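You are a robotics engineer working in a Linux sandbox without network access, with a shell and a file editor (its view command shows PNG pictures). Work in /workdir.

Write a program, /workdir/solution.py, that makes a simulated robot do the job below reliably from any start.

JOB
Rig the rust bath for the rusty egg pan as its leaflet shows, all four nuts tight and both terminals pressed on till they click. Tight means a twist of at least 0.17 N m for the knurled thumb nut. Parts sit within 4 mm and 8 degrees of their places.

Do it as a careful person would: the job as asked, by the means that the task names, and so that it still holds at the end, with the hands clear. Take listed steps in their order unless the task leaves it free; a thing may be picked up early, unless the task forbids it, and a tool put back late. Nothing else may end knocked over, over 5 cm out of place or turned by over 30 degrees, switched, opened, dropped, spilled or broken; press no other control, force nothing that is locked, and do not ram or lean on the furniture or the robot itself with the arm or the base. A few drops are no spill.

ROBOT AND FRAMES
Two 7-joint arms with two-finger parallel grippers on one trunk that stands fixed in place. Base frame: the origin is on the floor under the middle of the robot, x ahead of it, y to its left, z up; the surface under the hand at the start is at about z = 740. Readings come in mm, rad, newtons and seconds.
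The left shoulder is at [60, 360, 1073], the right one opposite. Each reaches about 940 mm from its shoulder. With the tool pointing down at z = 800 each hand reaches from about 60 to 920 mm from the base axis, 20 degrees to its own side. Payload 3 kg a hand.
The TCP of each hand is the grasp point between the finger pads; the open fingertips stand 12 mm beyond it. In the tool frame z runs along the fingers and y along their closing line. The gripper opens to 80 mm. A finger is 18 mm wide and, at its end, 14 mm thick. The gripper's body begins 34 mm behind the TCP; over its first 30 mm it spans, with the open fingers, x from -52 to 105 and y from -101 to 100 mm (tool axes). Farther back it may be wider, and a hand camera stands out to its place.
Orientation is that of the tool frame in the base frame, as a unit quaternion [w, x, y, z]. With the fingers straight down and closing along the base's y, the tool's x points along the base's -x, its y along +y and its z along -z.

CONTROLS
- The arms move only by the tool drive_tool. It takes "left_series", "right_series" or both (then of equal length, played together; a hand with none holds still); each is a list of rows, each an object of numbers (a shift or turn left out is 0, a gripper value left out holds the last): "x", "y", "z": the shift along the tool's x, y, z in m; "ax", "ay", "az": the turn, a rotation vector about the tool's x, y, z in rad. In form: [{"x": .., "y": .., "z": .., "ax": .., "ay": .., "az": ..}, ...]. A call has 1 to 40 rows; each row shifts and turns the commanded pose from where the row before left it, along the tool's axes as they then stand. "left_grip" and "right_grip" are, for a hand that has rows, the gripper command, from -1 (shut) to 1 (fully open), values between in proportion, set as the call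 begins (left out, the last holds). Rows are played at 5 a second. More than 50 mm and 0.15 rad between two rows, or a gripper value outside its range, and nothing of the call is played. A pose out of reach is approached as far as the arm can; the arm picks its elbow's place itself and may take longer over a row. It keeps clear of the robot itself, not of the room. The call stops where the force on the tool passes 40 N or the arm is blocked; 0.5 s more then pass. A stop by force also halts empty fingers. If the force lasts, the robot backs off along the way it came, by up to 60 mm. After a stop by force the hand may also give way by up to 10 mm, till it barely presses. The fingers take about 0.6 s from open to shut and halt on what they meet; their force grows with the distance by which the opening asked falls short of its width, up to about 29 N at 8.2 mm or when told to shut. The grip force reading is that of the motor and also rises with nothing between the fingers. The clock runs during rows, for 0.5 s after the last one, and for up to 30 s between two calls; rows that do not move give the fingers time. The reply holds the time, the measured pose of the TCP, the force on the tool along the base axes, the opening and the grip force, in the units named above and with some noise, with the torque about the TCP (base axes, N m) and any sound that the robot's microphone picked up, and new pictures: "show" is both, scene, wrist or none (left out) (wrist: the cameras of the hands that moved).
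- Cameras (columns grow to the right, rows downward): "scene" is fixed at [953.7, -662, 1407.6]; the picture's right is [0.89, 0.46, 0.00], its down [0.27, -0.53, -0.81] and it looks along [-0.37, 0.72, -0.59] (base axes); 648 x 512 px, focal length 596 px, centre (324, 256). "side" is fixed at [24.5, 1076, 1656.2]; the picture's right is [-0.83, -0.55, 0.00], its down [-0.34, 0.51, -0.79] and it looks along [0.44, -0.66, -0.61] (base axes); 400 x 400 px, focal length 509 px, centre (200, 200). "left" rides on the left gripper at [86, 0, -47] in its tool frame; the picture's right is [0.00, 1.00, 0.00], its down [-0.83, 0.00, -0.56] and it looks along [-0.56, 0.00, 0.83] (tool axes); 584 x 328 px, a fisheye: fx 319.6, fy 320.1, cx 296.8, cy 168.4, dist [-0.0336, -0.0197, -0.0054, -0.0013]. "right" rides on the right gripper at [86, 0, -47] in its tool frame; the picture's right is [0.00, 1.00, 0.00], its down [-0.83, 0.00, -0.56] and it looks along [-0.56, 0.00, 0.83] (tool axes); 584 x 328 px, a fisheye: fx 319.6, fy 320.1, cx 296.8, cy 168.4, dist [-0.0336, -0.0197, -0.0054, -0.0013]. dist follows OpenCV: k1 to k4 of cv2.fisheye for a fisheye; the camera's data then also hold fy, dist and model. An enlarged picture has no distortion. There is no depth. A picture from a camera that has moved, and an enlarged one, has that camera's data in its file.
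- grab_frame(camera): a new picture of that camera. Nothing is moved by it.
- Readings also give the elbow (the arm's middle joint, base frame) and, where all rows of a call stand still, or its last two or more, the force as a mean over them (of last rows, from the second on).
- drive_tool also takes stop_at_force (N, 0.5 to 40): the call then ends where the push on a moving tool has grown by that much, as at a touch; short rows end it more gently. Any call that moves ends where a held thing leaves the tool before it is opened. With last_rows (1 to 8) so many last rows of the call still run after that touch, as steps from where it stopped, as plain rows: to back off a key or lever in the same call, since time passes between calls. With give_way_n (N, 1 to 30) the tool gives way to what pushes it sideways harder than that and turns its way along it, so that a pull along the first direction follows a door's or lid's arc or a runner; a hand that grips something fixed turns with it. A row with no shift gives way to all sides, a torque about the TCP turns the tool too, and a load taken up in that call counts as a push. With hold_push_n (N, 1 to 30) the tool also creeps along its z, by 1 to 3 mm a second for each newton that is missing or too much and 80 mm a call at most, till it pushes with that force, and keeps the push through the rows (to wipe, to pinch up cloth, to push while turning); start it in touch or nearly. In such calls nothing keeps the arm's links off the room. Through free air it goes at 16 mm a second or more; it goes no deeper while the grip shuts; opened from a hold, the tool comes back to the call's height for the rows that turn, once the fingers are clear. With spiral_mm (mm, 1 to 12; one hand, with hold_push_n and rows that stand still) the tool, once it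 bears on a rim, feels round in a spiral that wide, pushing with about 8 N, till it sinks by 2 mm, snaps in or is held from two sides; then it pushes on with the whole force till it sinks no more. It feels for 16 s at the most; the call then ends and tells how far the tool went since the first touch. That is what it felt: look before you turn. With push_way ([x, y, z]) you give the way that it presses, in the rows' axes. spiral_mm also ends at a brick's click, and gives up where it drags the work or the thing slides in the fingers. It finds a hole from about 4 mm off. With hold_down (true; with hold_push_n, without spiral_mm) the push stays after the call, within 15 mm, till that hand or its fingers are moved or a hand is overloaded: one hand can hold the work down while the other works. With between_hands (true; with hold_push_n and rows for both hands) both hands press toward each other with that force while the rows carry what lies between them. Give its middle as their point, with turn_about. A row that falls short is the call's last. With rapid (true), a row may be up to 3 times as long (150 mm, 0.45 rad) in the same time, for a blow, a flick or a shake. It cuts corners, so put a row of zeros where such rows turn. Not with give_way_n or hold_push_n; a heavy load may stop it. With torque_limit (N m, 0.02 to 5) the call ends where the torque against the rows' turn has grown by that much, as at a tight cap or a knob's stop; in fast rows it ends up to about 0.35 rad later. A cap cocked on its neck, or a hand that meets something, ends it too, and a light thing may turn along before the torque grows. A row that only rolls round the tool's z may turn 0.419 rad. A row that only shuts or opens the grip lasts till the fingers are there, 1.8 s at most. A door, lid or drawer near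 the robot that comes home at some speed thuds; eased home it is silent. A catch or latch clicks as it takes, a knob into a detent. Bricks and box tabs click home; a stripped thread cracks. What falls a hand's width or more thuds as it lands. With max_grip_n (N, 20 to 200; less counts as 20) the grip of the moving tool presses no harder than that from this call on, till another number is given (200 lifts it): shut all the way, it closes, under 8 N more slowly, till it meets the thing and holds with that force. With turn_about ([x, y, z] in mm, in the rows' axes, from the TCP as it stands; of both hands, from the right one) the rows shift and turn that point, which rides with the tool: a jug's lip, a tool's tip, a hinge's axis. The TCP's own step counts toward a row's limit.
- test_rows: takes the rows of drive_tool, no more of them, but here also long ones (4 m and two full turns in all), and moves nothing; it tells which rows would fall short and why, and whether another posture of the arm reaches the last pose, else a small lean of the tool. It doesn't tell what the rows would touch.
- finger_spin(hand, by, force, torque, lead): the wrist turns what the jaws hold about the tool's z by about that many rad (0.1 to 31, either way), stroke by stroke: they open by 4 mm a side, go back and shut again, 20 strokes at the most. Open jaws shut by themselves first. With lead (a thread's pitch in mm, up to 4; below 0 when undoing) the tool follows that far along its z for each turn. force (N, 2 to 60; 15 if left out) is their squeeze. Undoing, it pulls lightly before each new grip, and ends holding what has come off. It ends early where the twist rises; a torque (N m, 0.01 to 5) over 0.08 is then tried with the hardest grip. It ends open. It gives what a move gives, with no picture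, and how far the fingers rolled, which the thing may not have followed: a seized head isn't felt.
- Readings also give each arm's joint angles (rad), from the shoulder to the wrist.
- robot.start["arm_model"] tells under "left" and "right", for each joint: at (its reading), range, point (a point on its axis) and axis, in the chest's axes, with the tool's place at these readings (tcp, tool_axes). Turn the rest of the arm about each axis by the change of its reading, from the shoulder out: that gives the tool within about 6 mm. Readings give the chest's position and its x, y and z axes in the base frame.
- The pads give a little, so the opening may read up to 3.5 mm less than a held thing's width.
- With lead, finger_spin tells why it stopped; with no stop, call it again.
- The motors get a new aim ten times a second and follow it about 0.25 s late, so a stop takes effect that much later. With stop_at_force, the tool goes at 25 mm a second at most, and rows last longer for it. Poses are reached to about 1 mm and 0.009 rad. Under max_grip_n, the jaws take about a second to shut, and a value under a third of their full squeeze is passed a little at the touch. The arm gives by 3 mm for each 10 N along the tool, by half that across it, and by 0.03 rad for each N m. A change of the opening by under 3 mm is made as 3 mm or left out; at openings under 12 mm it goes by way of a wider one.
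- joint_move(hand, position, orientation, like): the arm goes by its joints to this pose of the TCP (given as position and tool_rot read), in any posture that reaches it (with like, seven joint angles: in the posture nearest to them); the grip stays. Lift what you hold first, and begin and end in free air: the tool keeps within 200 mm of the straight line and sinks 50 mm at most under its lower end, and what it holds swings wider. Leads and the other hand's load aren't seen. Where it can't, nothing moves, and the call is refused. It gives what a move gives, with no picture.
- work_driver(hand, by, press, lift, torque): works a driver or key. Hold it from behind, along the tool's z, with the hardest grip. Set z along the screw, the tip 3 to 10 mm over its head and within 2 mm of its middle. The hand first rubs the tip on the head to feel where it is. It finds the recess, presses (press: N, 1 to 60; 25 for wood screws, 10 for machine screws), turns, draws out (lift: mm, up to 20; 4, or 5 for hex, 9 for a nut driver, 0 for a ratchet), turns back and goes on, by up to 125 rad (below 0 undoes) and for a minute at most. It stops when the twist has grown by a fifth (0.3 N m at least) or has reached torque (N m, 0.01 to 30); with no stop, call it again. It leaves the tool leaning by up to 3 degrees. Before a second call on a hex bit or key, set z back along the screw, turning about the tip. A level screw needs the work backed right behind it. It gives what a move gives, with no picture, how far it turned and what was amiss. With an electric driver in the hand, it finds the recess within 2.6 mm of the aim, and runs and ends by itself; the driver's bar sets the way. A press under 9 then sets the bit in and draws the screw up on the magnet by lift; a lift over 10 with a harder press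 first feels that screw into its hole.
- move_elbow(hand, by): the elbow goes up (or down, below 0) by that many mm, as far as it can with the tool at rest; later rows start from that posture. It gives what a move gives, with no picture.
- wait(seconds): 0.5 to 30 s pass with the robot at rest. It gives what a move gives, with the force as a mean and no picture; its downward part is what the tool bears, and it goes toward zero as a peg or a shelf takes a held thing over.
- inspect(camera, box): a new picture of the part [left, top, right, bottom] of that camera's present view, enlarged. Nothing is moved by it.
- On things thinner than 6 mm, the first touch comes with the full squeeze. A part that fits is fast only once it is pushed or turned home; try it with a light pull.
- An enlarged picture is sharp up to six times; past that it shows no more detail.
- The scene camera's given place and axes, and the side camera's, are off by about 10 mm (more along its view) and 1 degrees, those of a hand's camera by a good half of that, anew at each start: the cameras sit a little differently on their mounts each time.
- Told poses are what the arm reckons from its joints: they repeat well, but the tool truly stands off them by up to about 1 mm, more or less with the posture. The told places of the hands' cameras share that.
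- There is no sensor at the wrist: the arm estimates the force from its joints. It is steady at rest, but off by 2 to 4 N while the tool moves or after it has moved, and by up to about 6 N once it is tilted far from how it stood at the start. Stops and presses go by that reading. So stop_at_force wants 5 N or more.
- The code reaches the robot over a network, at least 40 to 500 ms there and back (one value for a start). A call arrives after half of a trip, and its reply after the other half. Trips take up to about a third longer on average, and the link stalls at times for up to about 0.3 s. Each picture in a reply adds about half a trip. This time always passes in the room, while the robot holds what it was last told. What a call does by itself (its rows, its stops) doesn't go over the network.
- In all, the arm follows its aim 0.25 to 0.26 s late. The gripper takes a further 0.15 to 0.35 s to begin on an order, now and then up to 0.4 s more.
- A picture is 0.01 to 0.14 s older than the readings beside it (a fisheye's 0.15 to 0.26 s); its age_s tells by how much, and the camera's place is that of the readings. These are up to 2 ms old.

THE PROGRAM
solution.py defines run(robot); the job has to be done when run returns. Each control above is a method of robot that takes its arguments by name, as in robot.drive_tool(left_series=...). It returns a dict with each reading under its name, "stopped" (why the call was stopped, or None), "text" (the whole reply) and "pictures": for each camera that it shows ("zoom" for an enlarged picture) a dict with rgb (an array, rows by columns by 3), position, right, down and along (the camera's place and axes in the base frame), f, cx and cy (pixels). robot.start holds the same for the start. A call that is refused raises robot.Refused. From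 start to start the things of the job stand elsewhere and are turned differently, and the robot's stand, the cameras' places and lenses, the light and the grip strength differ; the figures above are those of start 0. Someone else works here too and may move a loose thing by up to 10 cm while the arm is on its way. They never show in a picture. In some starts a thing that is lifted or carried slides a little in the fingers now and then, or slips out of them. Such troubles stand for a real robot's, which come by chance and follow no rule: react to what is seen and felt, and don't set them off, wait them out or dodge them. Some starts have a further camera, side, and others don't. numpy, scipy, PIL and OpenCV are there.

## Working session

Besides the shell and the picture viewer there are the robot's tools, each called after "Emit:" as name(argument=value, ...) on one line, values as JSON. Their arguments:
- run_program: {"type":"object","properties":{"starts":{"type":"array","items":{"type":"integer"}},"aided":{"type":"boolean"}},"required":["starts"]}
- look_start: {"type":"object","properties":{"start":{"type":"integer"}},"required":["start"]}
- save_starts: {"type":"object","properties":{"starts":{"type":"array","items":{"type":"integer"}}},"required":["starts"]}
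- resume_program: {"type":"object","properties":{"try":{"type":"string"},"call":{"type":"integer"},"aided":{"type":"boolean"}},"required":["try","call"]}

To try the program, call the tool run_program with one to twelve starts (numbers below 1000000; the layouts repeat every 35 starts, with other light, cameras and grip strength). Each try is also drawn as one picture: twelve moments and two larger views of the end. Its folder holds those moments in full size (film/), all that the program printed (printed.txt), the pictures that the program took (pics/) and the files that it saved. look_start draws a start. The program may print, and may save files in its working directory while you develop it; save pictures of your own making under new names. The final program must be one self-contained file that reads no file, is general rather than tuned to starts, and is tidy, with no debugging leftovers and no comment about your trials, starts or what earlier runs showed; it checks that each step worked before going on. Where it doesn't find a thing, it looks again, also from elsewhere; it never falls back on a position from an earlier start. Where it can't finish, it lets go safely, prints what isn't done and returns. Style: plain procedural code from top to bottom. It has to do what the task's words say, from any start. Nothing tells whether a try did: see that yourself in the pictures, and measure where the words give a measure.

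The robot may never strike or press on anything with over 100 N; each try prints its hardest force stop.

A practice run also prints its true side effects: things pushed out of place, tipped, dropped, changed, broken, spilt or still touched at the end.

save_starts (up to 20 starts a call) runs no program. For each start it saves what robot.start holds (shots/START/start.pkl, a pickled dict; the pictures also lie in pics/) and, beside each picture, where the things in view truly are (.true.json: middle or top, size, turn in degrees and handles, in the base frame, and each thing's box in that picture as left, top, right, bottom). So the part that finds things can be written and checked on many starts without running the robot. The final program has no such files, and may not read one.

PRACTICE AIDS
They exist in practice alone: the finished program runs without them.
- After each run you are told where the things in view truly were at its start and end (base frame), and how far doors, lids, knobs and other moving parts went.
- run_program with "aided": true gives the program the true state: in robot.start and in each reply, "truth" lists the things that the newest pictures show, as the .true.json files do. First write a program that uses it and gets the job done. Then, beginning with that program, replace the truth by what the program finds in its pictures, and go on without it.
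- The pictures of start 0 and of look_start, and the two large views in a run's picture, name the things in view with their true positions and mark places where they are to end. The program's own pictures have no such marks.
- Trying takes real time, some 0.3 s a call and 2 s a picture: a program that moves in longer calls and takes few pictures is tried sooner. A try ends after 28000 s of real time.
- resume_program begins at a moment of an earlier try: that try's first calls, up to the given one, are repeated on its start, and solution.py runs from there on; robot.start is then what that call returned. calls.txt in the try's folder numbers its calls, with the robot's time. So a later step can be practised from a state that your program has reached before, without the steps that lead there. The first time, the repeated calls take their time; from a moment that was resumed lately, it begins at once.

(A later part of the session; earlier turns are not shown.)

```bash
cd /workdir && cat src/25_world* src/30_motion* src/40_cal*
```

```text
# ---------------------------------------------------------------- what stands on the table

TABLE = -12.0
TABLE_EDGE = -140
MAP_CORNER = np.array([-500, -800])
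BOARD = block((-116.5, 243), around(840), (TABLE, 0))
RACKS = joined(
    block((15, 55), (-374.5, -160), (0, 30)),
    block((123, 157), (-275, -175), (0, 50)),
    *[mere_bulk(block((133, 222), (s * 68, s * 85), (0, 28))) for s in SIGNS],
    *[mere_bulk(block((-102, 148), around(6, 275 + s * 40), (0, 14))) for s in SIGNS])
CLUTTER = joined(
    block((-108, 184), (-790, -450), (TABLE, 17)),
    rod(40, (TABLE, 63), 243, -454),
    block((212, 490), (-790, -490), (TABLE, 130)),
    block((311, 490), (-490, -371), (TABLE, 18)),
    block((254, 490), (-340, -50), (TABLE, 27)),
    block((320, 490), (-330, -40), (TABLE, 55)),
    block((-110, 490), (437, 790), (TABLE, 40)),
    block((235, 490), (445, 790), (TABLE, 90)),
    block((266, 490), (-15, 420), (TABLE, 15)),
    *[block((280 + 20 * k, 490), (-10, 420), (TABLE, 40 + 40 * k)) for k in range(8)])
POST_TOP = shift(140, -335, 72)
ROOMY_SPOTS = [(-50, -230, 0), (-50, -300, 0), (35, -267.5, 30), (35, -322.5, 30), (-50, -365, 0)]


def lay_out_kit():
    """Lists the parts in the leaflet's order.

    A part waits at `pose`, belongs at `seat`, which `base` carries, and comes clear of it `entry` mm higher up;
    the last `proud` mm are screwed or pressed. It is seated in the grip `hold`, `width` wide, and let go by
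    opening `slack` wider. If it lies so that this grip is not to be had, it is taken at one of its `pinches`
    (height, axis, width, leeway along and across) and set upright at its `stand`, where it may `sway` about
    x and y. `turns` counts its like sides.
    """
    def add(name, shape, seat, pose=None, **facts):
        PARTS[name] = dict(shape=shape, seat=seat, pose=pose, hand=None, done=False, base=None, small=pose is None,
                           taker='right', stand=POST_TOP if pose is None else pose, sway=(0.002, 0.002), turns=1,
                           proud=0, slack=6)
        PARTS[name].update(facts)

    for name, shape in (('tank', joined(TANK, mere_bulk(TANK_FITTINGS))), ('racks', RACKS), ('clutter', mere_bulk(CLUTTER))):
        add(name, shape, np.eye(4), np.eye(4), done=True)
    add('post', POST, POST_TOP, POST_TOP, done=True)
    add('pan', PAN, shift(z=17), shift(140, -225, 3), colour='rust', entry=58, sway=(0.03, 0.03), hold=downward((0, 0, 164)), width=16.6,
        pinches=[(135, 'y', 16.6, 20, 0), (135, 'x', 8, 20, 0)])
    for k, (x, seat) in enumerate(((148, -33), (203, 33)), 1):
        add(f'screen {k}', SCREEN, shift(seat, 0, 14), shift(x), colour='grey', entry=114, sway=(0.002, 0.03), taker='left', turns=2,
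            hold=downward((0, 45, 118), -90), width=3, pinches=[(114, 'x', 3, 4, 80)])
    for k, (x, y) in enumerate(CORNERS, 1):
        add(f'anode {k}', ANODE, shift(x, y, 14), shift(35, -130 - 55 * k), colour='grey', entry=114, sway=(0.03, 0.03), turns=4,
            hold=downward((0, 0, 126)), width=14, pinches=[(118, 'x', 14, 10, 5), (118, 'y', 14, 10, 5)])
    add('bridge', BRIDGE, shift(z=RIM), shift(127, 275, 14), colour='brown', entry=76, taker='left', slack=3.5,
        hold=downward((0, -45, 16), -90), width=32, pinches=[(8, 'x', 32, 2, 40)])
    add('thermometer', THERMOMETER, shift(0, -59.5, 64), colour='grey', entry=74, base='bridge', turns=36, stand=POST_TOP @ shift(z=-68),
        hold=downward((0, 0, 83)), width=24,
        pinches=[(74.5, 'y', 24, 4, 0), (74.5, 'z', 13, 7, 7), (15, 'y', 3.6, 8, 0), (42, 'y', 3.6, 18, 0)])
    link = dict(colour='rust', entry=21, taker='left', turns=2, hold=downward((0, 24, 7.5), -90, 15), width=16,
                pinches=[(3.3, 'x', 16, 0, 20)])
    for k, (x, y) in enumerate(((-80, 90), (-32, -90)), 1):
        add(f'short link {k}', SHORT_LINK, shift(0, y, 146) @ spin('z', 90), shift(x, 275, 14), **link)
    add('long link', LONG_LINK, shift(58, 0, 149), shift(16, 275, 14), **link)
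    add('terminal link', TERMINAL_LINK, shift(-58, 0, 149), shift(64, 275, 14), **link)
    for k, (x, y) in enumerate(CORNERS, 1):
        add(f'nut {k}', NUT, shift(x, y, 152.5), colour='brass', entry=15, proud=5.5, base=f'anode {k}', turns=36,
            hold=downward((0, 0, 15.5)), width=25.5, pinches=[(9.5, 'y', 25.6, 3, 0), (7.5, 'z', 15, 3.5, 3.5)])
    add('black cap', BLACK_CAP, shift(z=174), colour='black', entry=21, proud=5, base='pan', turns=2,
        hold=downward((0, 0, 18), 90), width=16.4,
        pinches=[(12, 'x', 16.4, 7, 9), (12, 'y', 26.2, 7, 5), (11.3, 'z', 22.6, 9, 5)])
    add('red cap', RED_CAP, shift(-58, 0, 154.5), colour='red', entry=19, proud=5, base='terminal link', turns=36,
        hold=downward((0, 0, 18)), width=19, pinches=[(11, 'y', 19, 6, 0), (11, 'z', 22, 3.5, 3.5)])


def is_racked(name):
    """Whether the part waits upright in a rack."""
    return max(PARTS[name]['sway']) > 0.01


def pose_of(name):
    part = PARTS[name]
    return tool(part['hand']) @ part['grip'] if part['hand'] else part['pose']


def on_tank(pose):
    return PARTS['tank']['pose'] @ pose


def solids_of(names):
    return [solid for name in names if pose_of(name) is not None for solid in moved(PARTS[name]['shape'], pose_of(name))['solids']]


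def among(view, *left_out):
    """The view with all that may hide the named parts."""
    return dict(view, blockers=view['blockers'] + solids_of(name for name in PARTS if name not in left_out))


def height_map(*left_out):
    """How high things stand, mm by mm, without the named parts and those in the hands."""
    lying = solids_of(name for name, part in PARTS.items() if name not in left_out and not part['hand'])
    heights = np.full((1600, 1000), TABLE, np.float32)
    heights[:, :TABLE_EDGE - 5 - MAP_CORNER[0]] = -100
    for points in sorted((skin([solid], solid[1].max() / 3) for solid in BOARD['solids'] + lying), key=lambda points: points[:, 2].max()):
        cv2.fillConvexPoly(heights, cv2.convexHull(np.rint(points[:, :2] - MAP_CORNER).astype(np.int32)), float(points[:, 2].max()))
    return heights


def swollen(heights, margin):
    return cv2.dilate(heights, cv2.getStructuringElement(cv2.MORPH_ELLIPSE, (2 * margin + 1,) * 2))


def over(points, heights):
    """How high each point is over the map."""
    cells = np.clip(np.rint(points[..., :2] - MAP_CORNER).astype(int), 0, np.array(heights.shape[::-1]) - 1)
    return points[..., 2] - heights[cells[..., 1], cells[..., 0]]
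# ---------------------------------------------------------------- moving and looking

def call(control, **arguments):
    reply = getattr(LINK['robot'], control)(**arguments)
    NOW.update({key: value for key, value in reply.items() if key != 'pictures'})
    SOUNDS.append(str(reply.get('heard')))
    return reply


def told_pose(hand):
    w, x, y, z = NOW[hand + '_tool_rot']
    return frame(NOW[hand + '_position'], Rotation.from_quat([x, y, z, w]).as_rotvec())


def tool(hand):
    return inv(BASE[hand]) @ told_pose(hand)


def aimed(hand):
    return inv(BASE[hand]) @ AIM[hand]


def width(hand):
    return NOW[hand + '_gripper_width']


def hand_shape(hand, whole=True):
    fingers = both_fingers(FINGER, width(hand))
    return moved(joined(fingers, PALM) if whole else fingers, tool(hand))


def poses_between(hand, start, goal, step):
    """The poses on the straight way, a row apart; the wrist turns the way round that stays within its range."""
    (lean0, yaw0), (lean1, yaw1) = lean_and_yaw(hand, start), lean_and_yaw(hand, goal)
    angle = norm(lean1 - lean0) + math.radians(abs(yaw1 - yaw0))
    count = max(1, math.ceil(max(norm(goal[:3, 3] - start[:3, 3]) / step, angle / min(0.14, step / 100))))
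    return [frame((1 - t) * start[:3, 3] + t * goal[:3, 3], (1 - t) * lean0 + t * lean1) @ downward(yaw=(1 - t) * yaw0 + t * yaw1)
            for t in np.arange(1, count + 1) / count]


def rows_for(start, poses):
    steps = [inv(a) @ b for a, b in zip([start] + poses, poses)]
    return [dict(zip(('x', 'y', 'z', 'ax', 'ay', 'az'), map(float, [*step[:3, 3] / 1000, *turn_of(step)]))) for step in steps]


def path_through(hand, goals, step):
    """The base-frame poses of the rows that lead through the goals, with a row of rest at each."""
    poses = [AIM[hand]]
    for goal in goals:
        poses += poses_between(hand, poses[-1], BASE[hand] @ goal, step)
        poses.append(poses[-1])
    return poses[1:]


def move(hand, *goals, step=45.0, opening=None, **options):
    """Drives through the goals. Gives True where nothing stopped the hand."""
    if opening is not None:
        options[hand + '_grip'] = float(np.clip(opening / 40 - 1, -1, 1))
    poses = path_through(hand, goals, step)
    for first in range(0, len(poses), 40):
        batch = poses[first:first + 40]
        reply = call('drive_tool', **{hand + '_series': rows_for(AIM[hand], batch)}, **options)
        AIM[hand] = told_pose(hand)
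        miss = inv(batch[-1]) @ AIM[hand]
        for name, part in PARTS.items():
            if part['hand'] == hand and 'left the tool' in (reply['stopped'] or ''):
                part['hand'] = None
                raise Trouble(f'the {name} slipped out of the fingers')
        if reply['stopped'] or norm(miss[:3, 3]) > 12:
            return False
        # The motors' aims are coarse: a small miss says little about the commanded pose.
        AIM[hand] = AIM[hand] @ inv(frame(np.clip(0.75 * miss[:3, 3], -0.55, 0.55), np.clip(0.75 * turn_of(miss), -0.005, 0.005)))
    return True


def must_move(hand, *goals, **options):
    if not move(hand, *goals, **options):
        AWKWARD[hand].append(goals[-1])
        raise Trouble(f'the {hand} hand was stopped on its way')


def set_opening(hand, opening):
    call('drive_tool', **{hand + '_series': [{'z': 0.0}], hand + '_grip': float(np.clip(opening / 40 - 1, -1, 1))})


def at_height(pose, z):
    return shift(z=z - pose[2, 3]) @ pose


def route(hand, goal):
    """The way to the goal: up till the hand and its load, even if that swings, clear everything on the way, across and down."""
    start = aimed(hand)
    load = [solid for part in PARTS.values() if part['hand'] == hand for sway in (-10, 10)
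            for solid in moved(part['shape'], spin('y', sway) @ part['grip'])['solids']]
    points = skin(both_fingers(FINGER, 80)['solids'] + PALM['solids'] + load, 12)
    heights = np.maximum(swollen(height_map(), 18), 85) + 18
    level = max(pose[2, 3] - over(apply(pose, points), heights).min() for pose in [start] + poses_between(hand, start, goal, 20))
    return [at_height(pose, level) for pose in (start, goal) if pose[2, 3] < level - 1] + [goal]


def rest_pose(hand):
    """In the base frame: out at the hand's own side, but not past the end of the table."""
    return downward((400, np.clip(SIDE[hand] * 630, *(BASE[hand][1, 3] + np.array([-730, 730]))), 1100))


def raise_elbow(hand):
    angles = NOW[hand + '_joint angles']
    if abs(math.sin(angles[1]) * math.sin(angles[2])) > 0.25:
        call('move_elbow', hand=hand, by=300)
        AIM[hand] = told_pose(hand)


def ease(hand):
    """Gives the arm an easy posture. Where its joints have wound themselves up, it unwinds out at its own side."""
    raise_elbow(hand)
    angles = NOW[hand + '_joint angles']
    if abs(angles[2]) > 1.6 or abs(angles[4]) > 2.3:
        move(hand, *route(hand, inv(BASE[hand]) @ rest_pose(hand)))
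        with contextlib.suppress(LINK['robot'].Refused):
            call('joint_move', hand=hand, position=rest_pose(hand)[:3, 3].tolist(), orientation=[0, 0, 1, 0],
                 like=[float(angle) for angle in LINK['robot'].start['arm_model'][hand]['at']])
        AIM[hand] = told_pose(hand)


def reachable(hand, goal, *further):
    """Whether the hand can travel to the goal and go straight on through the further poses."""
    ease(hand)
    poses = [AIM[hand]]
    for pose in route(hand, goal) + list(further):
        poses += poses_between(hand, poses[-1], BASE[hand] @ pose, 150)[2::3] + [BASE[hand] @ pose]
    try:
        return 'every row is in reach' in call('test_rows', **{hand + '_series': rows_for(poses[0], poses[1:])})['text']
    except LINK['robot'].Refused:
        return False


def forearm_gap(hand, goal):
    """How high the forearm, as it lies now, stays over everything when the hand is shifted to the goal."""
    model, pose = LINK['robot'].start['arm_model'][hand], inv(BASE[hand]) @ frame(NOW['chest position'])
    for point, axis, at, angle in list(zip(model['point'], model['axis'], model['at'], NOW[hand + '_joint angles']))[:5]:
        pose = pose @ frame(point, np.multiply(axis, angle - at)) @ inv(frame(point))
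    along, across = np.multiply(model['axis'][4], -SIDE[hand]), model['axis'][5]
    points = model['point'][5] + skin(FOREARM['solids'], 15) @ [np.cross(across, along), across, along]
    return over(apply(pose, points) + (goal - tool(hand))[:3, 3], swollen(height_map(), 3)).min()


def travel(hand, goal, opening=None, above=0.0):
    """Goes to a pose `above` mm over the goal, slowly and ready to stop where the hand comes down near something."""
    ease(hand)
    end = shift(z=above) @ goal
    points = apply(end, skin(both_fingers(FINGER, opening or width(hand))['solids'] + PALM['solids'], 10))
    wary = 6 - over(points, swollen(height_map(), 9)).min()
    way = route(hand, shift(z=max(wary, 0)) @ end)
    descent = [way.pop()] if goal[2, 3] < 130 and len(way) > 1 and norm((way[-1] - way[-2])[:2]) < 1e-6 else []
    arrived = move(hand, *way, opening=opening)
    raise_elbow(hand)
    if not (arrived and forearm_gap(hand, goal) > 5 and move(hand, *descent)):
        AWKWARD[hand].append(goal)
        raise Trouble(f'the {hand} arm does not get to where it is wanted')
    if wary > 0:
        must_move(hand, end, step=6, stop_at_force=12)


def approach(hand, goal, opening=None):
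    """Goes as near to a viewpoint as the arm can."""
    ease(hand)
    move(hand, *route(hand, goal), opening=opening)


def park(hand):
    if norm((AIM[hand] - rest_pose(hand))[:3, 3]) > 20:
        travel(hand, inv(BASE[hand]) @ rest_pose(hand))


def viewpoint(point, distance, yaw, pitch):
    """The tool pose that has the point in the middle of the hand camera's picture."""
    return downward(point, yaw, pitch) @ inv(frame(apply(TOLD_CAMERA, (0, 0, distance))))


def look(hand, point=None, size=0.0):
    """An enlarged picture of that hand's camera: `size` mm round the point, or else the widest square."""
    half, middle = 164, np.array([297, 164])
    if point is not None:
        camera = dict(LINK['lens'][hand], pose=tool(hand) @ MOUNT[hand] @ TOLD_CAMERA)
        half = int(np.clip(camera['f'] * math.atan2(size / 2, norm(point - camera['pose'][:3, 3])), 40, 164))
        middle = np.clip(project(camera, point), half, [584 - half, 328 - half]).astype(int)
    box = [int(v) for v in (*(middle - half), *(middle + half))]
    return make_view(call('inspect', camera=hand, box=box)['pictures']['zoom'], hand)
# ---------------------------------------------------------------- finding the tank and calibrating the hands on it

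def likeliest_tank(views, poses, gap):
    scores = sum(outline_contrast(dict(view, cue=blueness(view)), TANK_BODY, np.array(poses), gap) for view in views)
    return [poses[i] for i in np.argsort(-scores)]


def tank_candidates(pictures):
    """Places in the base frame where the pictures show something like the blue tank, the likeliest first."""
    grid = [shift(x, y, 752) for x in range(250, 800, 12) for y in range(-350, 450, 12)]
    found = []
    for pose in likeliest_tank([make_view(picture) for picture in pictures.values()], grid, 10)[:400]:
        if all(norm(pose[:3, 3] - other[:3, 3]) > 70 for other in found):
            found.append(pose)
    return found[:3]


def finger_mount(views):
    """The camera's mount as far as the open finger pads tell it."""
    offsets = np.array([shift(*xyz) for xyz in itertools.product(np.arange(-16, 16, 1.5), repeat=3)])
    scores = sum(outline_contrast(dict(view, cue=darkness(view), pose=view['told']), both_fingers(PAD, 80),
                                  view['told_tool'] @ offsets, 1.0) for view in views)
    return inv(offsets[scores.argmax()])


def nearby_tank(views, base, mount):
    grid = [base @ shift(x, y) @ spin('z', turn) for x in range(-48, 49, 6) for y in range(-48, 49, 6) for turn in range(-21, 22, 3)]
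    return likeliest_tank([dict(view, pose=camera_pose(view, mount)) for view in views], grid, 4)[0]


def fit_tank(views, base, mount, rough):
    """Fits the tank's frame and the camera's mount together to the tank and the finger pads in the views."""
    pads = both_fingers(PAD, 80)
    darks = [dict(view, cue=darkness(view), blockers=[]) for view in views]
    views = [dict(view, blockers=moved(both_fingers(FINGER, 80), view['told_tool'])['solids']) for view in views]
    views = [dict(view, cue=blueness(view)) for view in views] if rough else views

    def unpack(x):
        return base @ frame(x[:3], (0, 0, x[3])), mount @ frame(x[4:7], x[7:])

    def scene(x):
        tank, camera = unpack(x)
        return ([(dict(view, pose=camera_pose(view, camera)), TANK_RIM if rough else TANK, tank) for view in views]
                + [(dict(view, pose=camera_pose(view, camera)), pads, view['told_tool']) for view in darks] * 3)

    x, quality = fit_edges(scene, [10, 10, 3, 0.05, 3, 3, 3, 0.012, 0.012, 0.012], (10, 7, 5, 3, 2) if rough else (2, 1.5, 1, 1))
    return (*unpack(x), quality)


def board_tint(hand, views):
    points = np.array([[x, y, 0.0] for x in range(-110, 240, 8) for y in range(-250, 250, 8)])
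    colours = []
    for view in views:
        view = dict(view, pose=inv(BASE[hand]) @ camera_pose(view, MOUNT[hand]))
        pixels = project(view, points)
        seen = in_picture(view, pixels) & ~hidden(points, view['pose'][:3, 3], solids_of(PARTS), 15)
        colours.append(sample(view['smooth'], pixels[None])[0, seen])
    return 2 * np.log(np.median(np.concatenate(colours), axis=0))


def calibrate(hand):
    """Looks at the tank from four sides. Gives True where it was found; sets that hand's frame, mount and tint."""
    views = []
    for yaw, pitch in ((0, -30), (-50, 0), (40, -5), (120, -5)):
        approach(hand, viewpoint((0, 0, 103), 265, -SIDE[hand] * yaw, pitch), opening=80)
        views.append(look(hand))
        if len(views) == 1:
            BASE[hand] = nearby_tank(views, BASE[hand], np.eye(4))
    mount = finger_mount(views)
    base, mount, _ = fit_tank(views, nearby_tank(views, BASE[hand], mount), mount, True)
    base, mount, quality = fit_tank(views, base, mount, False)
    if quality > 0.55:
        BASE[hand], MOUNT[hand] = base, mount
        TINT[hand] = board_tint(hand, views)
    return quality > 0.55


def find_tank(robot):
    LINK.update(robot=robot, lens={hand: make_view(robot.start['pictures'][hand]) for hand in OTHER})
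    NOW.update({key: value for key, value in robot.start.items() if key != 'pictures'})
    AIM.update({hand: told_pose(hand) for hand in OTHER})
    pictures = robot.start['pictures']
    for _ in range(2):
        for candidate in tank_candidates(pictures):
            BASE.update(left=candidate, right=candidate)
            MOUNT.update(left=np.eye(4), right=np.eye(4))
            park('right')
            found = calibrate('left')
            park('left')
            BASE['right'] = BASE['left']
            if found and calibrate('right'):
                return
        pictures = {camera: call('grab_frame', camera=camera)['pictures'][camera] for camera in pictures}
    raise Trouble('the tank was not found')


def follow_tank(hand):
    """Looks whether the tank has been pushed. What is seated on it goes along."""
    old, views = PARTS['tank']['pose'], []
    for yaw, pitch in ((30, -20), (100, -10)):
        approach(hand, old @ viewpoint((0, 0, 80), 400, -SIDE[hand] * yaw, pitch))
        views.append(among(look(hand), 'tank'))
    grid = [old @ shift(x, y) @ spin('z', turn) for x in range(-96, 97, 8) for y in range(-96, 97, 8) for turn in range(-16, 17, 4)]
    fits = []
    for guess in [old] + likeliest_tank(views, grid, 5)[:3]:
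        guess, _ = fit_pose([dict(view, cue=blueness(view)) for view in views], joined(TANK_BODY, TANK_FOOT), guess,
                            (5, 5, 0, 0, 0, 0.04), (10, 7, 5, 3, 2))
        fits.append(fit_pose(views, TANK, guess, (2, 2, 0, 0, 0, 0.02), (4, 3, 2, 1.5, 1, 1)))
    new, quality = max(fits, key=lambda fit: fit[1])
    if quality > 0.45 and apart(TANK, old, new) > 1.5:
        for name, part in PARTS.items():
            if part['done'] and name not in ('racks', 'clutter', 'post'):
                part['pose'] = new @ inv(old) @ part['pose']
```

```bash
cd /workdir && cat src/45_* src/50_*
```

```text
# ---------------------------------------------------------------- finding parts in pictures

def ramp(values, low, high):
    return np.clip((values - low) / (high - low), 0, 1)


def colour_of(view, colour):
    """How much each pixel has that colour, judged against the colour of the board."""
    red, green, blue = np.moveaxis(2 * np.log(view['smooth']) - view['tint'], 2, 0)
    glare = ramp(view['smooth'][..., :2].min(2), 0.88, 0.93) * ramp(green - red, 0.12, 0.18)
    grey = ramp(blue - red, 0.2, 0.4)
    if colour == 'brass':
        return np.maximum(ramp(green - blue, 0.2, 0.5) * ramp(red - green, 0.5, 0.3), glare)
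    if colour == 'red':
        return ramp(red - green, 0.3, 0.55) * ramp(2 * green - red - blue, -0.35, -0.6)
    if colour == 'rust':
        return ramp(red - green, 0.2, 0.35)
    if colour == 'brown':
        return ramp(red - green, 0.08, 0.16) * ramp(blue - green, -0.18, -0.11)
    if colour == 'yellow':
        return ramp(green - blue, 0.25, 0.5) * ramp(green, -2.4, -1.9)
    if colour == 'dark':
        return ramp(green, -0.9, -1.3)
    return grey * (ramp(green, -0.25, -0.5) if colour == 'black' else ramp(green, -2, -0.5))


def loose_parts():
    return [name for name, part in PARTS.items() if part['small'] and not part['done'] and not part['hand']]


def open_ground(view, name):
    """Which pixels show the table or the board, but for this part and the small ones."""
    size = view['rgb'].shape[0]
    pixels = np.stack(np.meshgrid(*[np.arange(1.5, size, 4)] * 2), -1)
    points = on_level(view, pixels, -2).reshape(-1, 3)
    free = ~hidden(points, view['pose'][:3, 3], among(view, name, *loose_parts())['blockers'], 2) & (points[:, 0] > TABLE_EDGE)
    return cv2.resize(free.reshape(pixels.shape[:2]).astype(np.float32), (size, size))


def heart_of(name):
    """The middle of the part's thickest piece, in its own frame."""
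    return max(PARTS[name]['shape']['solids'], key=lambda solid: solid[1].prod())[0][:3, 3]


def fit_part(name, views, guess, spread, reaches=(4, 3, 2, 1, 1), pivot=None):
    return fit_pose([among(view, name) for view in views], PARTS[name]['shape'], guess, spread, reaches, pivot)


def cue_for(view, name):
    """Where the view may show the part: by its colour, and in doubt before other things."""
    cue = colour_of(view, PARTS[name]['colour'])
    if PARTS[name]['colour'] == 'black':
        cue = np.maximum(cue, 0.75 * colour_of(view, 'dark'))
    return np.minimum(cue, 0.6 + 0.4 * open_ground(view, name))


def overlap(name, views, cues, pose):
    """How well the part's silhouette and its colour cover each other in the views."""
    outlines = [skin([solid], solid[1].max() / 4) for solid in moved(PARTS[name]['shape'], pose)['solids']]
    shares = []
    for view, cue in zip(views, cues):
        mask = np.zeros(cue.shape, np.uint8)
        for points in outlines:
            cv2.fillConvexPoly(mask, cv2.convexHull(np.rint(project(view, points)).astype(np.int32)), 1)
        halo = int(12 * view['f'] / norm(pose[:3, 3] - view['pose'][:3, 3]))
        near = cv2.dilate(mask, np.ones((halo, halo), np.uint8)) - mask
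        shares.append(cue[mask > 0].sum() / (mask.sum() + cue[near > 0].sum() + 1))
    return np.mean(shares)


def resting_poses(name, place, ground):
    """The part on each of its sides and turned every way, with its heart over the place."""
    sides = [spin('x', angle) for angle in np.linspace(0, 180, 9)] + [spin('y', 90)] * (PARTS[name]['turns'] < 4)
    groups, level_there = [], round(place[2] - over(place, ground))
    for side, level in itertools.product(sides, {0, level_there, level_there if PARTS[name]['small'] else PARTS[name]['stand'][2, 3]}):
        side = side @ frame(-heart_of(name))
        lift = level - apply(side, skin(PARTS[name]['shape']['solids'], 4))[:, 2].min()
        groups += np.split(np.array([shift(*place[:2], lift) @ spin('z', yaw) @ side for yaw in range(0, 360, 3)]), 6)
    return np.array(groups)


def likely_poses(name, views, cues, place):
    """Distinct poses about the place in which the part rests on something and lies within its colour, the likeliest first."""
    random = np.random.default_rng(0)
    solids = [(at, np.maximum(half - 0.7, 0.3), is_round) for at, half, is_round in PARTS[name]['shape']['solids']]
    points = random.permutation(skin(solids, 4))[:130]
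    ground = height_map(name, *loose_parts())

    def best_of(groups):
        placed = placed_at(groups.reshape(-1, 4, 4), points)
        gap = over(placed, ground)
        filled = np.mean([sample(cue, project(view, placed)).mean(1) for view, cue in zip(views, cues)], axis=0)
        scores = filled - 0.02 * np.clip(gap.min(1) - 2, 0, 10) - 0.5 * ramp(-gap, 0, 4).mean(1)
        return groups[np.arange(len(groups)), scores.reshape(len(groups), -1).argmax(1)]

    poses = best_of(resting_poses(name, place, ground))
    for size in np.geomspace(6, 0.5, 10):
        draws = random.normal(size=(20, 4)) * np.linspace(0, size, 20)[:, None]
        steps = np.array([frame(draw[:3], (0, 0, 0.05 * draw[3])) for draw in draws])
        pivots = np.array([frame(apply(pose, heart_of(name))) for pose in poses])
        poses = best_of(pivots[:, None] @ steps @ (inv(pivots) @ poses)[:, None])
    distinct = []
    for pose in sorted(poses, key=lambda pose: -overlap(name, views, cues, pose) - 0.05 * lies_flat(pose)):
        if all(pose[:3, 2] @ other[:3, 2] < 0.95 for other in distinct):
            distinct.append(pose)
    return distinct


def lies_flat(pose):
    return not 0.07 < abs(pose[2, 2]) < 0.99


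def dot_agreement(name, views, pose):
    """A cap has a brass dot on its top and none below: above zero where the views bear this pose out."""
    total, spots = 0.0, np.array(list(itertools.product(np.linspace(-2.5, 2.5, 15), repeat=2)))
    for view, (z, sign) in itertools.product(views if 'cap' in name else [], ((22.5, 1), (0, -1))):
        middle, eye = apply(pose, [[0, 0, z]]), view['pose'][:3, 3]
        if sign * unit(eye - middle[0]) @ pose[:3, 2] > 0.15 and not hidden(middle, eye, among(view, name)['blockers'])[0]:
            yellow = sample(colour_of(view, 'yellow'), project(view, middle + spots @ view['pose'][:3, :2].T)[None])[0]
            total += sign * (np.sort(yellow)[-8:].mean() - 0.5)
    return total


def refined(name, views, pose):
    """The part's pose by its edges, and the quality of the fit. A small part that seems to lie nearly flat does so."""
    pivot = frame(apply(pose, heart_of(name)))
    pose, quality = fit_part(name, views, pose, (2, 2, 1.5, 0.08, 0.08, 0.08), (4, 3, 2, 1.5, 1, 1), pivot)
    if not (lies_flat(pose) and PARTS[name]['small']):
        return pose, quality
    axis, pivot = pose[:3, 2], frame(apply(pose, heart_of(name)))
    flat = unit(axis * ([0, 0, 1] if abs(axis[2]) > 0.5 else [1, 1, 0]))
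    return fit_part(name, views, pivot @ frame(turn=swing(axis, flat)) @ inv(pivot) @ pose, (1, 1, 1, 0, 0, 0.04), (1.5, 1), pivot)


def unrest(name, pose):
    """By how many mm, beyond doubt, the part would hover or be sunk into what it lies on."""
    points = apply(pose, skin([solid for solid in PARTS[name]['shape']['solids'] if solid[1].min() > 1.9 or not PARTS[name]['small']], 3))
    gaps = over(points, height_map(name, *loose_parts()))
    return max(0, gaps.min() - 2, -np.median(gaps[points[:, 2] < points[:, 2].min() + 1]) - 2)


def upended(name, pose, axis='y'):
    return pose @ frame(heart_of(name)) @ spin(axis, 180) @ frame(-heart_of(name))


def slid_along(name, views, cues, pose):
    """A long part's pose, shifted lengthwise to where it covers its colour best, each way up and round."""
    length = np.eye(3)[np.ptp(PARTS[name]['shape']['edges'][:, 0], axis=0).argmax()]
    pose = max((pose @ frame(way * length) for way in range(-120, 121, 5)), key=lambda pose: overlap(name, views, cues, pose))
    return [pose] + [upended(name, pose, axis) for axis in 'xyz']


def search_pose(name, views, place):
    """The part's likeliest pose about the place, how well it covers its colour and how well its edges fit."""
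    cues = [cue_for(view, name) for view in views]
    seeds = likely_poses(name, views, cues, place)
    flat, tilted = ([seed for seed in seeds if lies_flat(seed) == kind] for kind in (True, False))

    def judged(seed):
        pose, quality = refined(name, views, seed)
        cover = overlap(name, views, cues, pose)
        right_way_up = dot_agreement(name, views, pose) if PARTS[name]['small'] else 0.3 * pose[2, 2]
        return cover + 1.5 * quality + 0.3 * right_way_up - 0.15 * min(unrest(name, pose), 3), pose, cover, quality

    def drawn_in(seed, sway):
        return fit_part(name, views, seed, (5, 5, 10 * sway, sway, sway, 0.2), (9, 7, 5, 4, 3, 2), frame(apply(seed, heart_of(name))))[0]

    def ranked(fits):
        return sorted(fits, key=lambda fit: -fit[0])

    fits = ranked(map(judged, flat[:7] + tilted[:5]))
    if fits[0][3] < 0.7 and fits[0][2] > 0.25:
        fits = ranked(fits + [judged(drawn_in(seed, 0)) for seed in flat[:7]]
                      + [judged(drawn_in(seed, 0.25)) for seed in flat[:3] + tilted[:16]])
    if not PARTS[name]['small']:
        fits = ranked(fits + [judged(drawn_in(seed, 0.05)) for fit in fits[:3] for seed in slid_along(name, views, cues, fit[1])])
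    best = ranked(fits + [judged(upended(name, fit[1])) for fit in fits[:2] if 'cap' in name or 'nut' in name])[0]
    return ranked([best] + [judged(frame(nudge) @ best[1]) for nudge in 2.5 * turned(np.eye(4), 5)[:, :3, 0]])[0][1:]


def blobs(view, name):
    """The places on the open ground that have the part's colour."""
    scale = view['f'] / view['pose'][2, 3]
    cue = cv2.GaussianBlur(colour_of(view, PARTS[name]['colour']) * open_ground(view, name), (0, 0), 5 * scale)
    found = []
    while cue.max() > 0.35 and len(found) < 8:
        pixel = cv2.minMaxLoc(cue)[3]
        cv2.circle(cue, pixel, int(22 * scale), 0, -1)
        found.append(on_level(view, pixel, 8))
    return found
# ---------------------------------------------------------------- choosing grips and places

GAPS = (9.0, 6.0)           # by how much the fingers open wider than the part: with room, and in a tight place
WORST_PICKS = (4.0, 12.0)   # how awkward it may be to take it
CLOSING = {'x': [spin('z', 90)], 'y': [np.eye(4)], 'z': [spin('x', 90), spin('x', -90)]}
RANDOM = np.random.default_rng(0)


def room_in(heights):
    """The height map widened by each of the margins that a hand wants."""
    return {margin: swollen(heights, margin) for margin in (2, 4, 5, 7, 8, 11)}


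def easiest_postures(hand, poses):
    """For each tool pose: the forearm's frame in the arm's easiest posture with the elbow up, and the strain of that posture."""
    least, most = LINK['robot'].start['arm_model'][hand]['range'][6]
    rolls = SIDE[hand] * np.linspace(least + 0.2, most - 0.2, 32)
    wrists = poses[:, None] @ np.array([frame((0, 0, -207), (0, 0, np.pi + roll)) @ shift(-88) for roll in rolls])
    way = wrists[..., :3, 3] - apply(inv(BASE[hand]), (60, SIDE[hand] * 360, 1073))
    reach, outward = norm(way, axis=-1), unit(way * [1, 1, 0])
    # Shoulder, elbow and wrist form a triangle; the forearm's axis is cranked against its side.
    dip = np.arccos(np.minimum((reach ** 2 + 392.8 ** 2 - 326.6 ** 2) / (2 * 392.8 * reach), 1)) + 0.212 - np.arcsin(way[..., 2] / reach)
    along = np.cos(dip)[..., None] * outward - np.sin(dip)[..., None] * [0, 0, 1]
    x, askew, z = np.einsum('pkij,pki->jpk', wrists[..., :3, :3], along)
    bend = np.arctan2(x, z)
    twist = np.arccos(np.clip((np.cross(outward, [0, 0, 1]) * wrists[..., :3, 1]).sum(-1), -1, 1))
    strain = (askew / 0.25) ** 2 + (twist / 1.7) ** 4 + twist * ramp(bend, 0.3, -0.1) + 3 * ramp(bend, -0.1, -0.4)
    strain[(strain > 4.5) | (bend < -0.4) | (reach < 230) | (reach > 710)] = np.inf
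    best = np.arange(len(poses)), strain.argmin(1)
    forearms = wrists[best]
    forearms[:, :3, :3] = forearms[:, :3, :3] @ Rotation.from_rotvec(bend[best][:, None] * [0, 1, 0]).as_matrix()
    return forearms, strain[best]


def failures_near(hand, poses):
    """For each tool pose: how often the hand has failed to get to its like."""
    return sum((norm((poses - failed)[:, :3, 3], axis=1) < 25) & ((poses * failed)[:, :3, :3].sum((1, 2)) > 2.65)
               for failed in AWKWARD[hand])


def awkwardness(hand, poses, openings, room):
    """For each tool pose: how it strains the arm and how near the hand comes to things; infinite where it can't be."""
    lean, roll = np.degrees(np.arccos(np.clip(-poses[:, 2, 2], -1, 1))), np.abs(poses[:, 2, 1])
    yaw = np.arctan2(-poses[:, 0, 1], poses[:, 1, 1]) + SIDE[hand] * math.radians(60)
    costs = (lean / 45) ** 2 + 4 * roll - 0.3 * np.cos(yaw) + 3 * failures_near(hand, poses) + RANDOM.uniform(0.3, 0.4, len(poses))
    costs[(lean > 92) | (roll > 0.25)] = np.inf
    fingers = [solid for size in openings for solid in both_fingers(FINGER, size)['solids']]
    bodies = (skin(fingers, 6), 0), (skin(PALM['solids'], 13), 3), (skin(FOREARM['solids'], 30), 3)
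    possible = np.flatnonzero(np.isfinite(costs))
    for some in (possible[first:first + 500] for first in range(0, len(possible), 500)):
        forearms, strain = easiest_postures(hand, poses[some])
        costs[some] += strain
        for frames, (points, extra) in zip((poses[some], poses[some], forearms), bodies if room else ()):
            left = np.isfinite(costs[some])
            placed = placed_at(frames[left], points)
            for margin, above, fine in ((2, 1, np.inf), (4, 1.8, 1.5), (8, 2.4, 0.6)):
                costs[some[left]] += np.where(over(placed, room[margin + extra]).min(1) < above + extra, fine, 0)
    return costs


def first_reachable(hand, poses, costs, missed):
    """The index of the cheapest pose that the hand can get to, or None. Poses out of reach are noted in `missed`."""
    for index in np.argsort(costs)[:np.isfinite(costs).sum()]:
        pose = poses[index]
        if all(norm(turn_of(inv(other) @ pose)) > 0.3 or norm((other - pose)[:3, 3]) > 25 for other in missed):
            park(OTHER[hand])
            if reachable(hand, pose):
                return index
            missed.append(pose)
    return None


def holds_of(name, tight):
    """The ways to pinch the part, each with its width and a cost for being off the middle of the part or the pads.

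    For a tight place they are many more, scattered over the faces that can be pinched.
    """
    part = PARTS[name]
    body, found = skin(part['shape']['solids'], 3), []
    for height, axis, size, along, across in part['pinches']:
        choices = [(closing, 0, 0, angle, back, side) for closing, angle, back, side in
                   itertools.product(CLOSING[axis], range(0, 360, 10), (0, 4, 7.5, 10), (0, -4, 4))]
        for k in range(2500 * tight):
            spot = np.clip(RANDOM.uniform(-1.4, 1.4, 4), -1, 1) * [across, along, 5, 5]
            choices.append((CLOSING[axis][k % len(CLOSING[axis])], *spot[:2], RANDOM.uniform(0, 360), 5 + spot[2], spot[3]))
        for closing, x, z, angle, back, side in choices:
            hold = shift(z=height) @ closing @ frame((x, 0, z), (0, math.radians(angle), 0)) @ shift(side, 0, -back)
            aside, between, ahead = np.abs(apply(inv(hold), body) + [0, 0, 200]).T
            if ahead.min() > 167 and not ((between > size / 2 + 0.6) & (aside < 10.5) & (ahead < 213)).any():
                found.append((hold, size, (back / 8) ** 2 + (side / 4) ** 2 + (x / (across + 1)) ** 2 + (z / (along + 1)) ** 2))
    return found


def costs_of(hand, poses, holds, room, gap):
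    """The tool poses for each hold on each of the part's poses, and their awkwardness."""
    tools = poses[None] @ np.array([hold for hold, _, _ in holds])[:, None]
    sizes, costs = np.array([size for _, size, _ in holds]), np.zeros(tools.shape[:2])
    for size in set(sizes):
        costs[sizes == size] = awkwardness(hand, tools[sizes == size].reshape(-1, 4, 4), (size, size + gap), room).reshape(-1, len(poses))
    return tools, costs


def rests_on(name, sides, spots, room):
    """Poses of the part on the spots, and how awkward it is to take it from there so that it can be set upright."""
    part = PARTS[name]
    body, poses = skin(part['shape']['solids'], 4), []
    for side, spot in itertools.product(sides, spots):
        side = side @ frame(-heart_of(name))
        if norm(apply(part['pose'], heart_of(name)) - spot) > 40:
            poses += list(turned(frame(spot) @ shift(z=-apply(side, body)[:, 2].min()), 18, side))
    poses = np.array([pose for pose in poses if over(apply(pose, body), room[7]).min() > -0.5])
    if not len(poses):
        return poses, np.zeros(0)
    holds = [hold for hold in holds_of(name, False) if hold[0][2, 2] < -0.4]
    costs = costs_of('right', poses, holds, room, GAPS[0])[1].min(0)
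    best = np.argsort(costs)[:min(60, np.isfinite(costs).sum())]
    return poses[best], costs[best]


def places_for(name, tight, room):
    """Where the part may go next, from the seat to a mere roomy spot: the holds that will do, its poses there and their costs."""
    part = PARTS[name]
    yield [(part['hold'], part['width'], 0)], turned(on_tank(part['seat']), part['turns']), 0, True
    holds = holds_of(name, tight)
    if apart(part['shape'], part['pose'], part['stand']) > 40 or tilt_of(part['pose']) > 10:
        yield holds, turned(part['stand'], 36 if part['small'] else part['turns']), 0, False
    lying = [spin(axis, 90 * sign) for axis in ('y' if part['turns'] > 4 else 'yx') for sign in SIGNS]
    if 'nut' in name or 'cap' in name:
        rests = ([np.eye(4)], ROOMY_SPOTS), (lying, ROOMY_SPOTS), (lying, [part['stand'][:3, 3]])
    else:
        rests = [(lying, ROOMY_SPOTS)] if part['small'] or 'anode' in name else []
    for sides, spots in rests:
        yield holds, *rests_on(name, sides, spots, room), False


def hands_for(name):
    return PARTS[name]['taker'], OTHER[PARTS[name]['taker']]


def plan(name, tight):
    """How the part is to be taken, if it can be: the hold, its width, the opening, where it goes and whether that is its seat."""
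    part = PARTS[name]
    room = room_in(height_map(name))
    twins, gap = turned(part['pose'], part['turns']), GAPS[tight]
    known, missed = {}, {'left': [], 'right': []}
    for (holds, targets, onward, is_seat), hand in ((place, hand) for place in places_for(name, tight, room) for hand in hands_for(name)):
        if (hand, is_seat) not in known:
            known[hand, is_seat] = costs_of(hand, twins, holds, room, gap)
        picks, pick_costs = known[hand, is_seat]
        pick_costs = np.where(pick_costs < WORST_PICKS[tight], pick_costs, np.inf)
        usable = np.flatnonzero(np.isfinite(pick_costs.min(1)))
        if not len(usable) or not len(targets):
            continue
        puts, put_costs = costs_of(hand, targets, [holds[k] for k in usable], None if is_seat else room, part['slack'] - 1)
        put_costs += onward
        totals = pick_costs.min(1)[usable] + put_costs.min(1) + [holds[k][2] for k in usable]
        for row in np.argsort(totals)[:np.isfinite(totals).sum()]:
            twin = first_reachable(hand, picks[usable[row]], pick_costs[usable[row]], missed[hand])
            target = None if twin is None else first_reachable(hand, puts[row], put_costs[row], missed[hand])
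            if target is not None:
                part.update(pose=twins[twin], taker=hand)
                hold, size, _ = holds[usable[row]]
                return hold, size, size + gap, targets[target], is_seat
    return None


def plan_drag(name):
    """A tool pose with the shut fingertips on the part's top, and a shift that takes the part to where it can be pinched."""
    part = PARTS[name]
    hand, pose, room = part['taker'], part['pose'], room_in(height_map(name))
    heart, body = apply(pose, heart_of(name)), apply(pose, skin(part['shape']['solids'], 3))
    touches = list(itertools.product(range(0, 360, 10), (0, 10, -10, 20, -20, 30, -30, -45), (0, 5, -5), (0, 7, -7)))
    top = shift(*heart[:2], body[:, 2].max())
    poses = np.array([top @ spin('z', yaw) @ downward((x, y, 0), 0, pitch) @ shift(-8 * np.sign(pitch), 0, -12)
                      for yaw, pitch, x, y in touches])
    extras = np.array([abs(pitch) / 20 + abs(x) / 4 + abs(y) / 14 for _, pitch, x, y in touches])
    costs = awkwardness(hand, poses, [2], room) + extras
    keep = np.argsort(costs)[:min(150, np.isfinite(costs).sum())]
    poses, extras = poses[keep], extras[keep]
    rolls = part['turns'] > 4 and tilt_of(pose) > 20
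    ways = [sign * unit(pose[:3, 2] * [1, 1, 0]) for sign in SIGNS] if rolls else turned(np.eye(4), 12)[:, :3, 0]
    holds = [hold for hold in holds_of(name, False) if hold[2] in ((7.5 / 8) ** 2, (10 / 8) ** 2)]
    ground, options = height_map(name), []
    for way in (length * direction for direction in ways for length in (15, 28, 42, 60)):
        stages = np.linspace(0.25, 1, 4)[:, None] * way
        underfoot = over(heart + 1.2 * stages, ground) - over(heart, ground)
        if over(body + stages[:, None], room[2]).min() < -3 or underfoot.max() > 3:
            continue
        costs = np.max([awkwardness(hand, frame(share * way) @ poses, [2], room) for share in (0, 0.5, 1)], axis=0) + extras
        if np.isfinite(costs).any():
            after = costs_of(hand, frame(way) @ turned(pose, part['turns']), holds, room, GAPS[0])[1].min()
            options += [(cost + after + norm(way) / 30, start, way) for cost, start in zip(costs, poses)]
    best = first_reachable(hand, [start for _, start, _ in options], np.array([cost for cost, _, _ in options]), [])
    if best is None:
        raise Trouble(f'the {hand} hand cannot get at the {name}')
    return options[best][1:]
```

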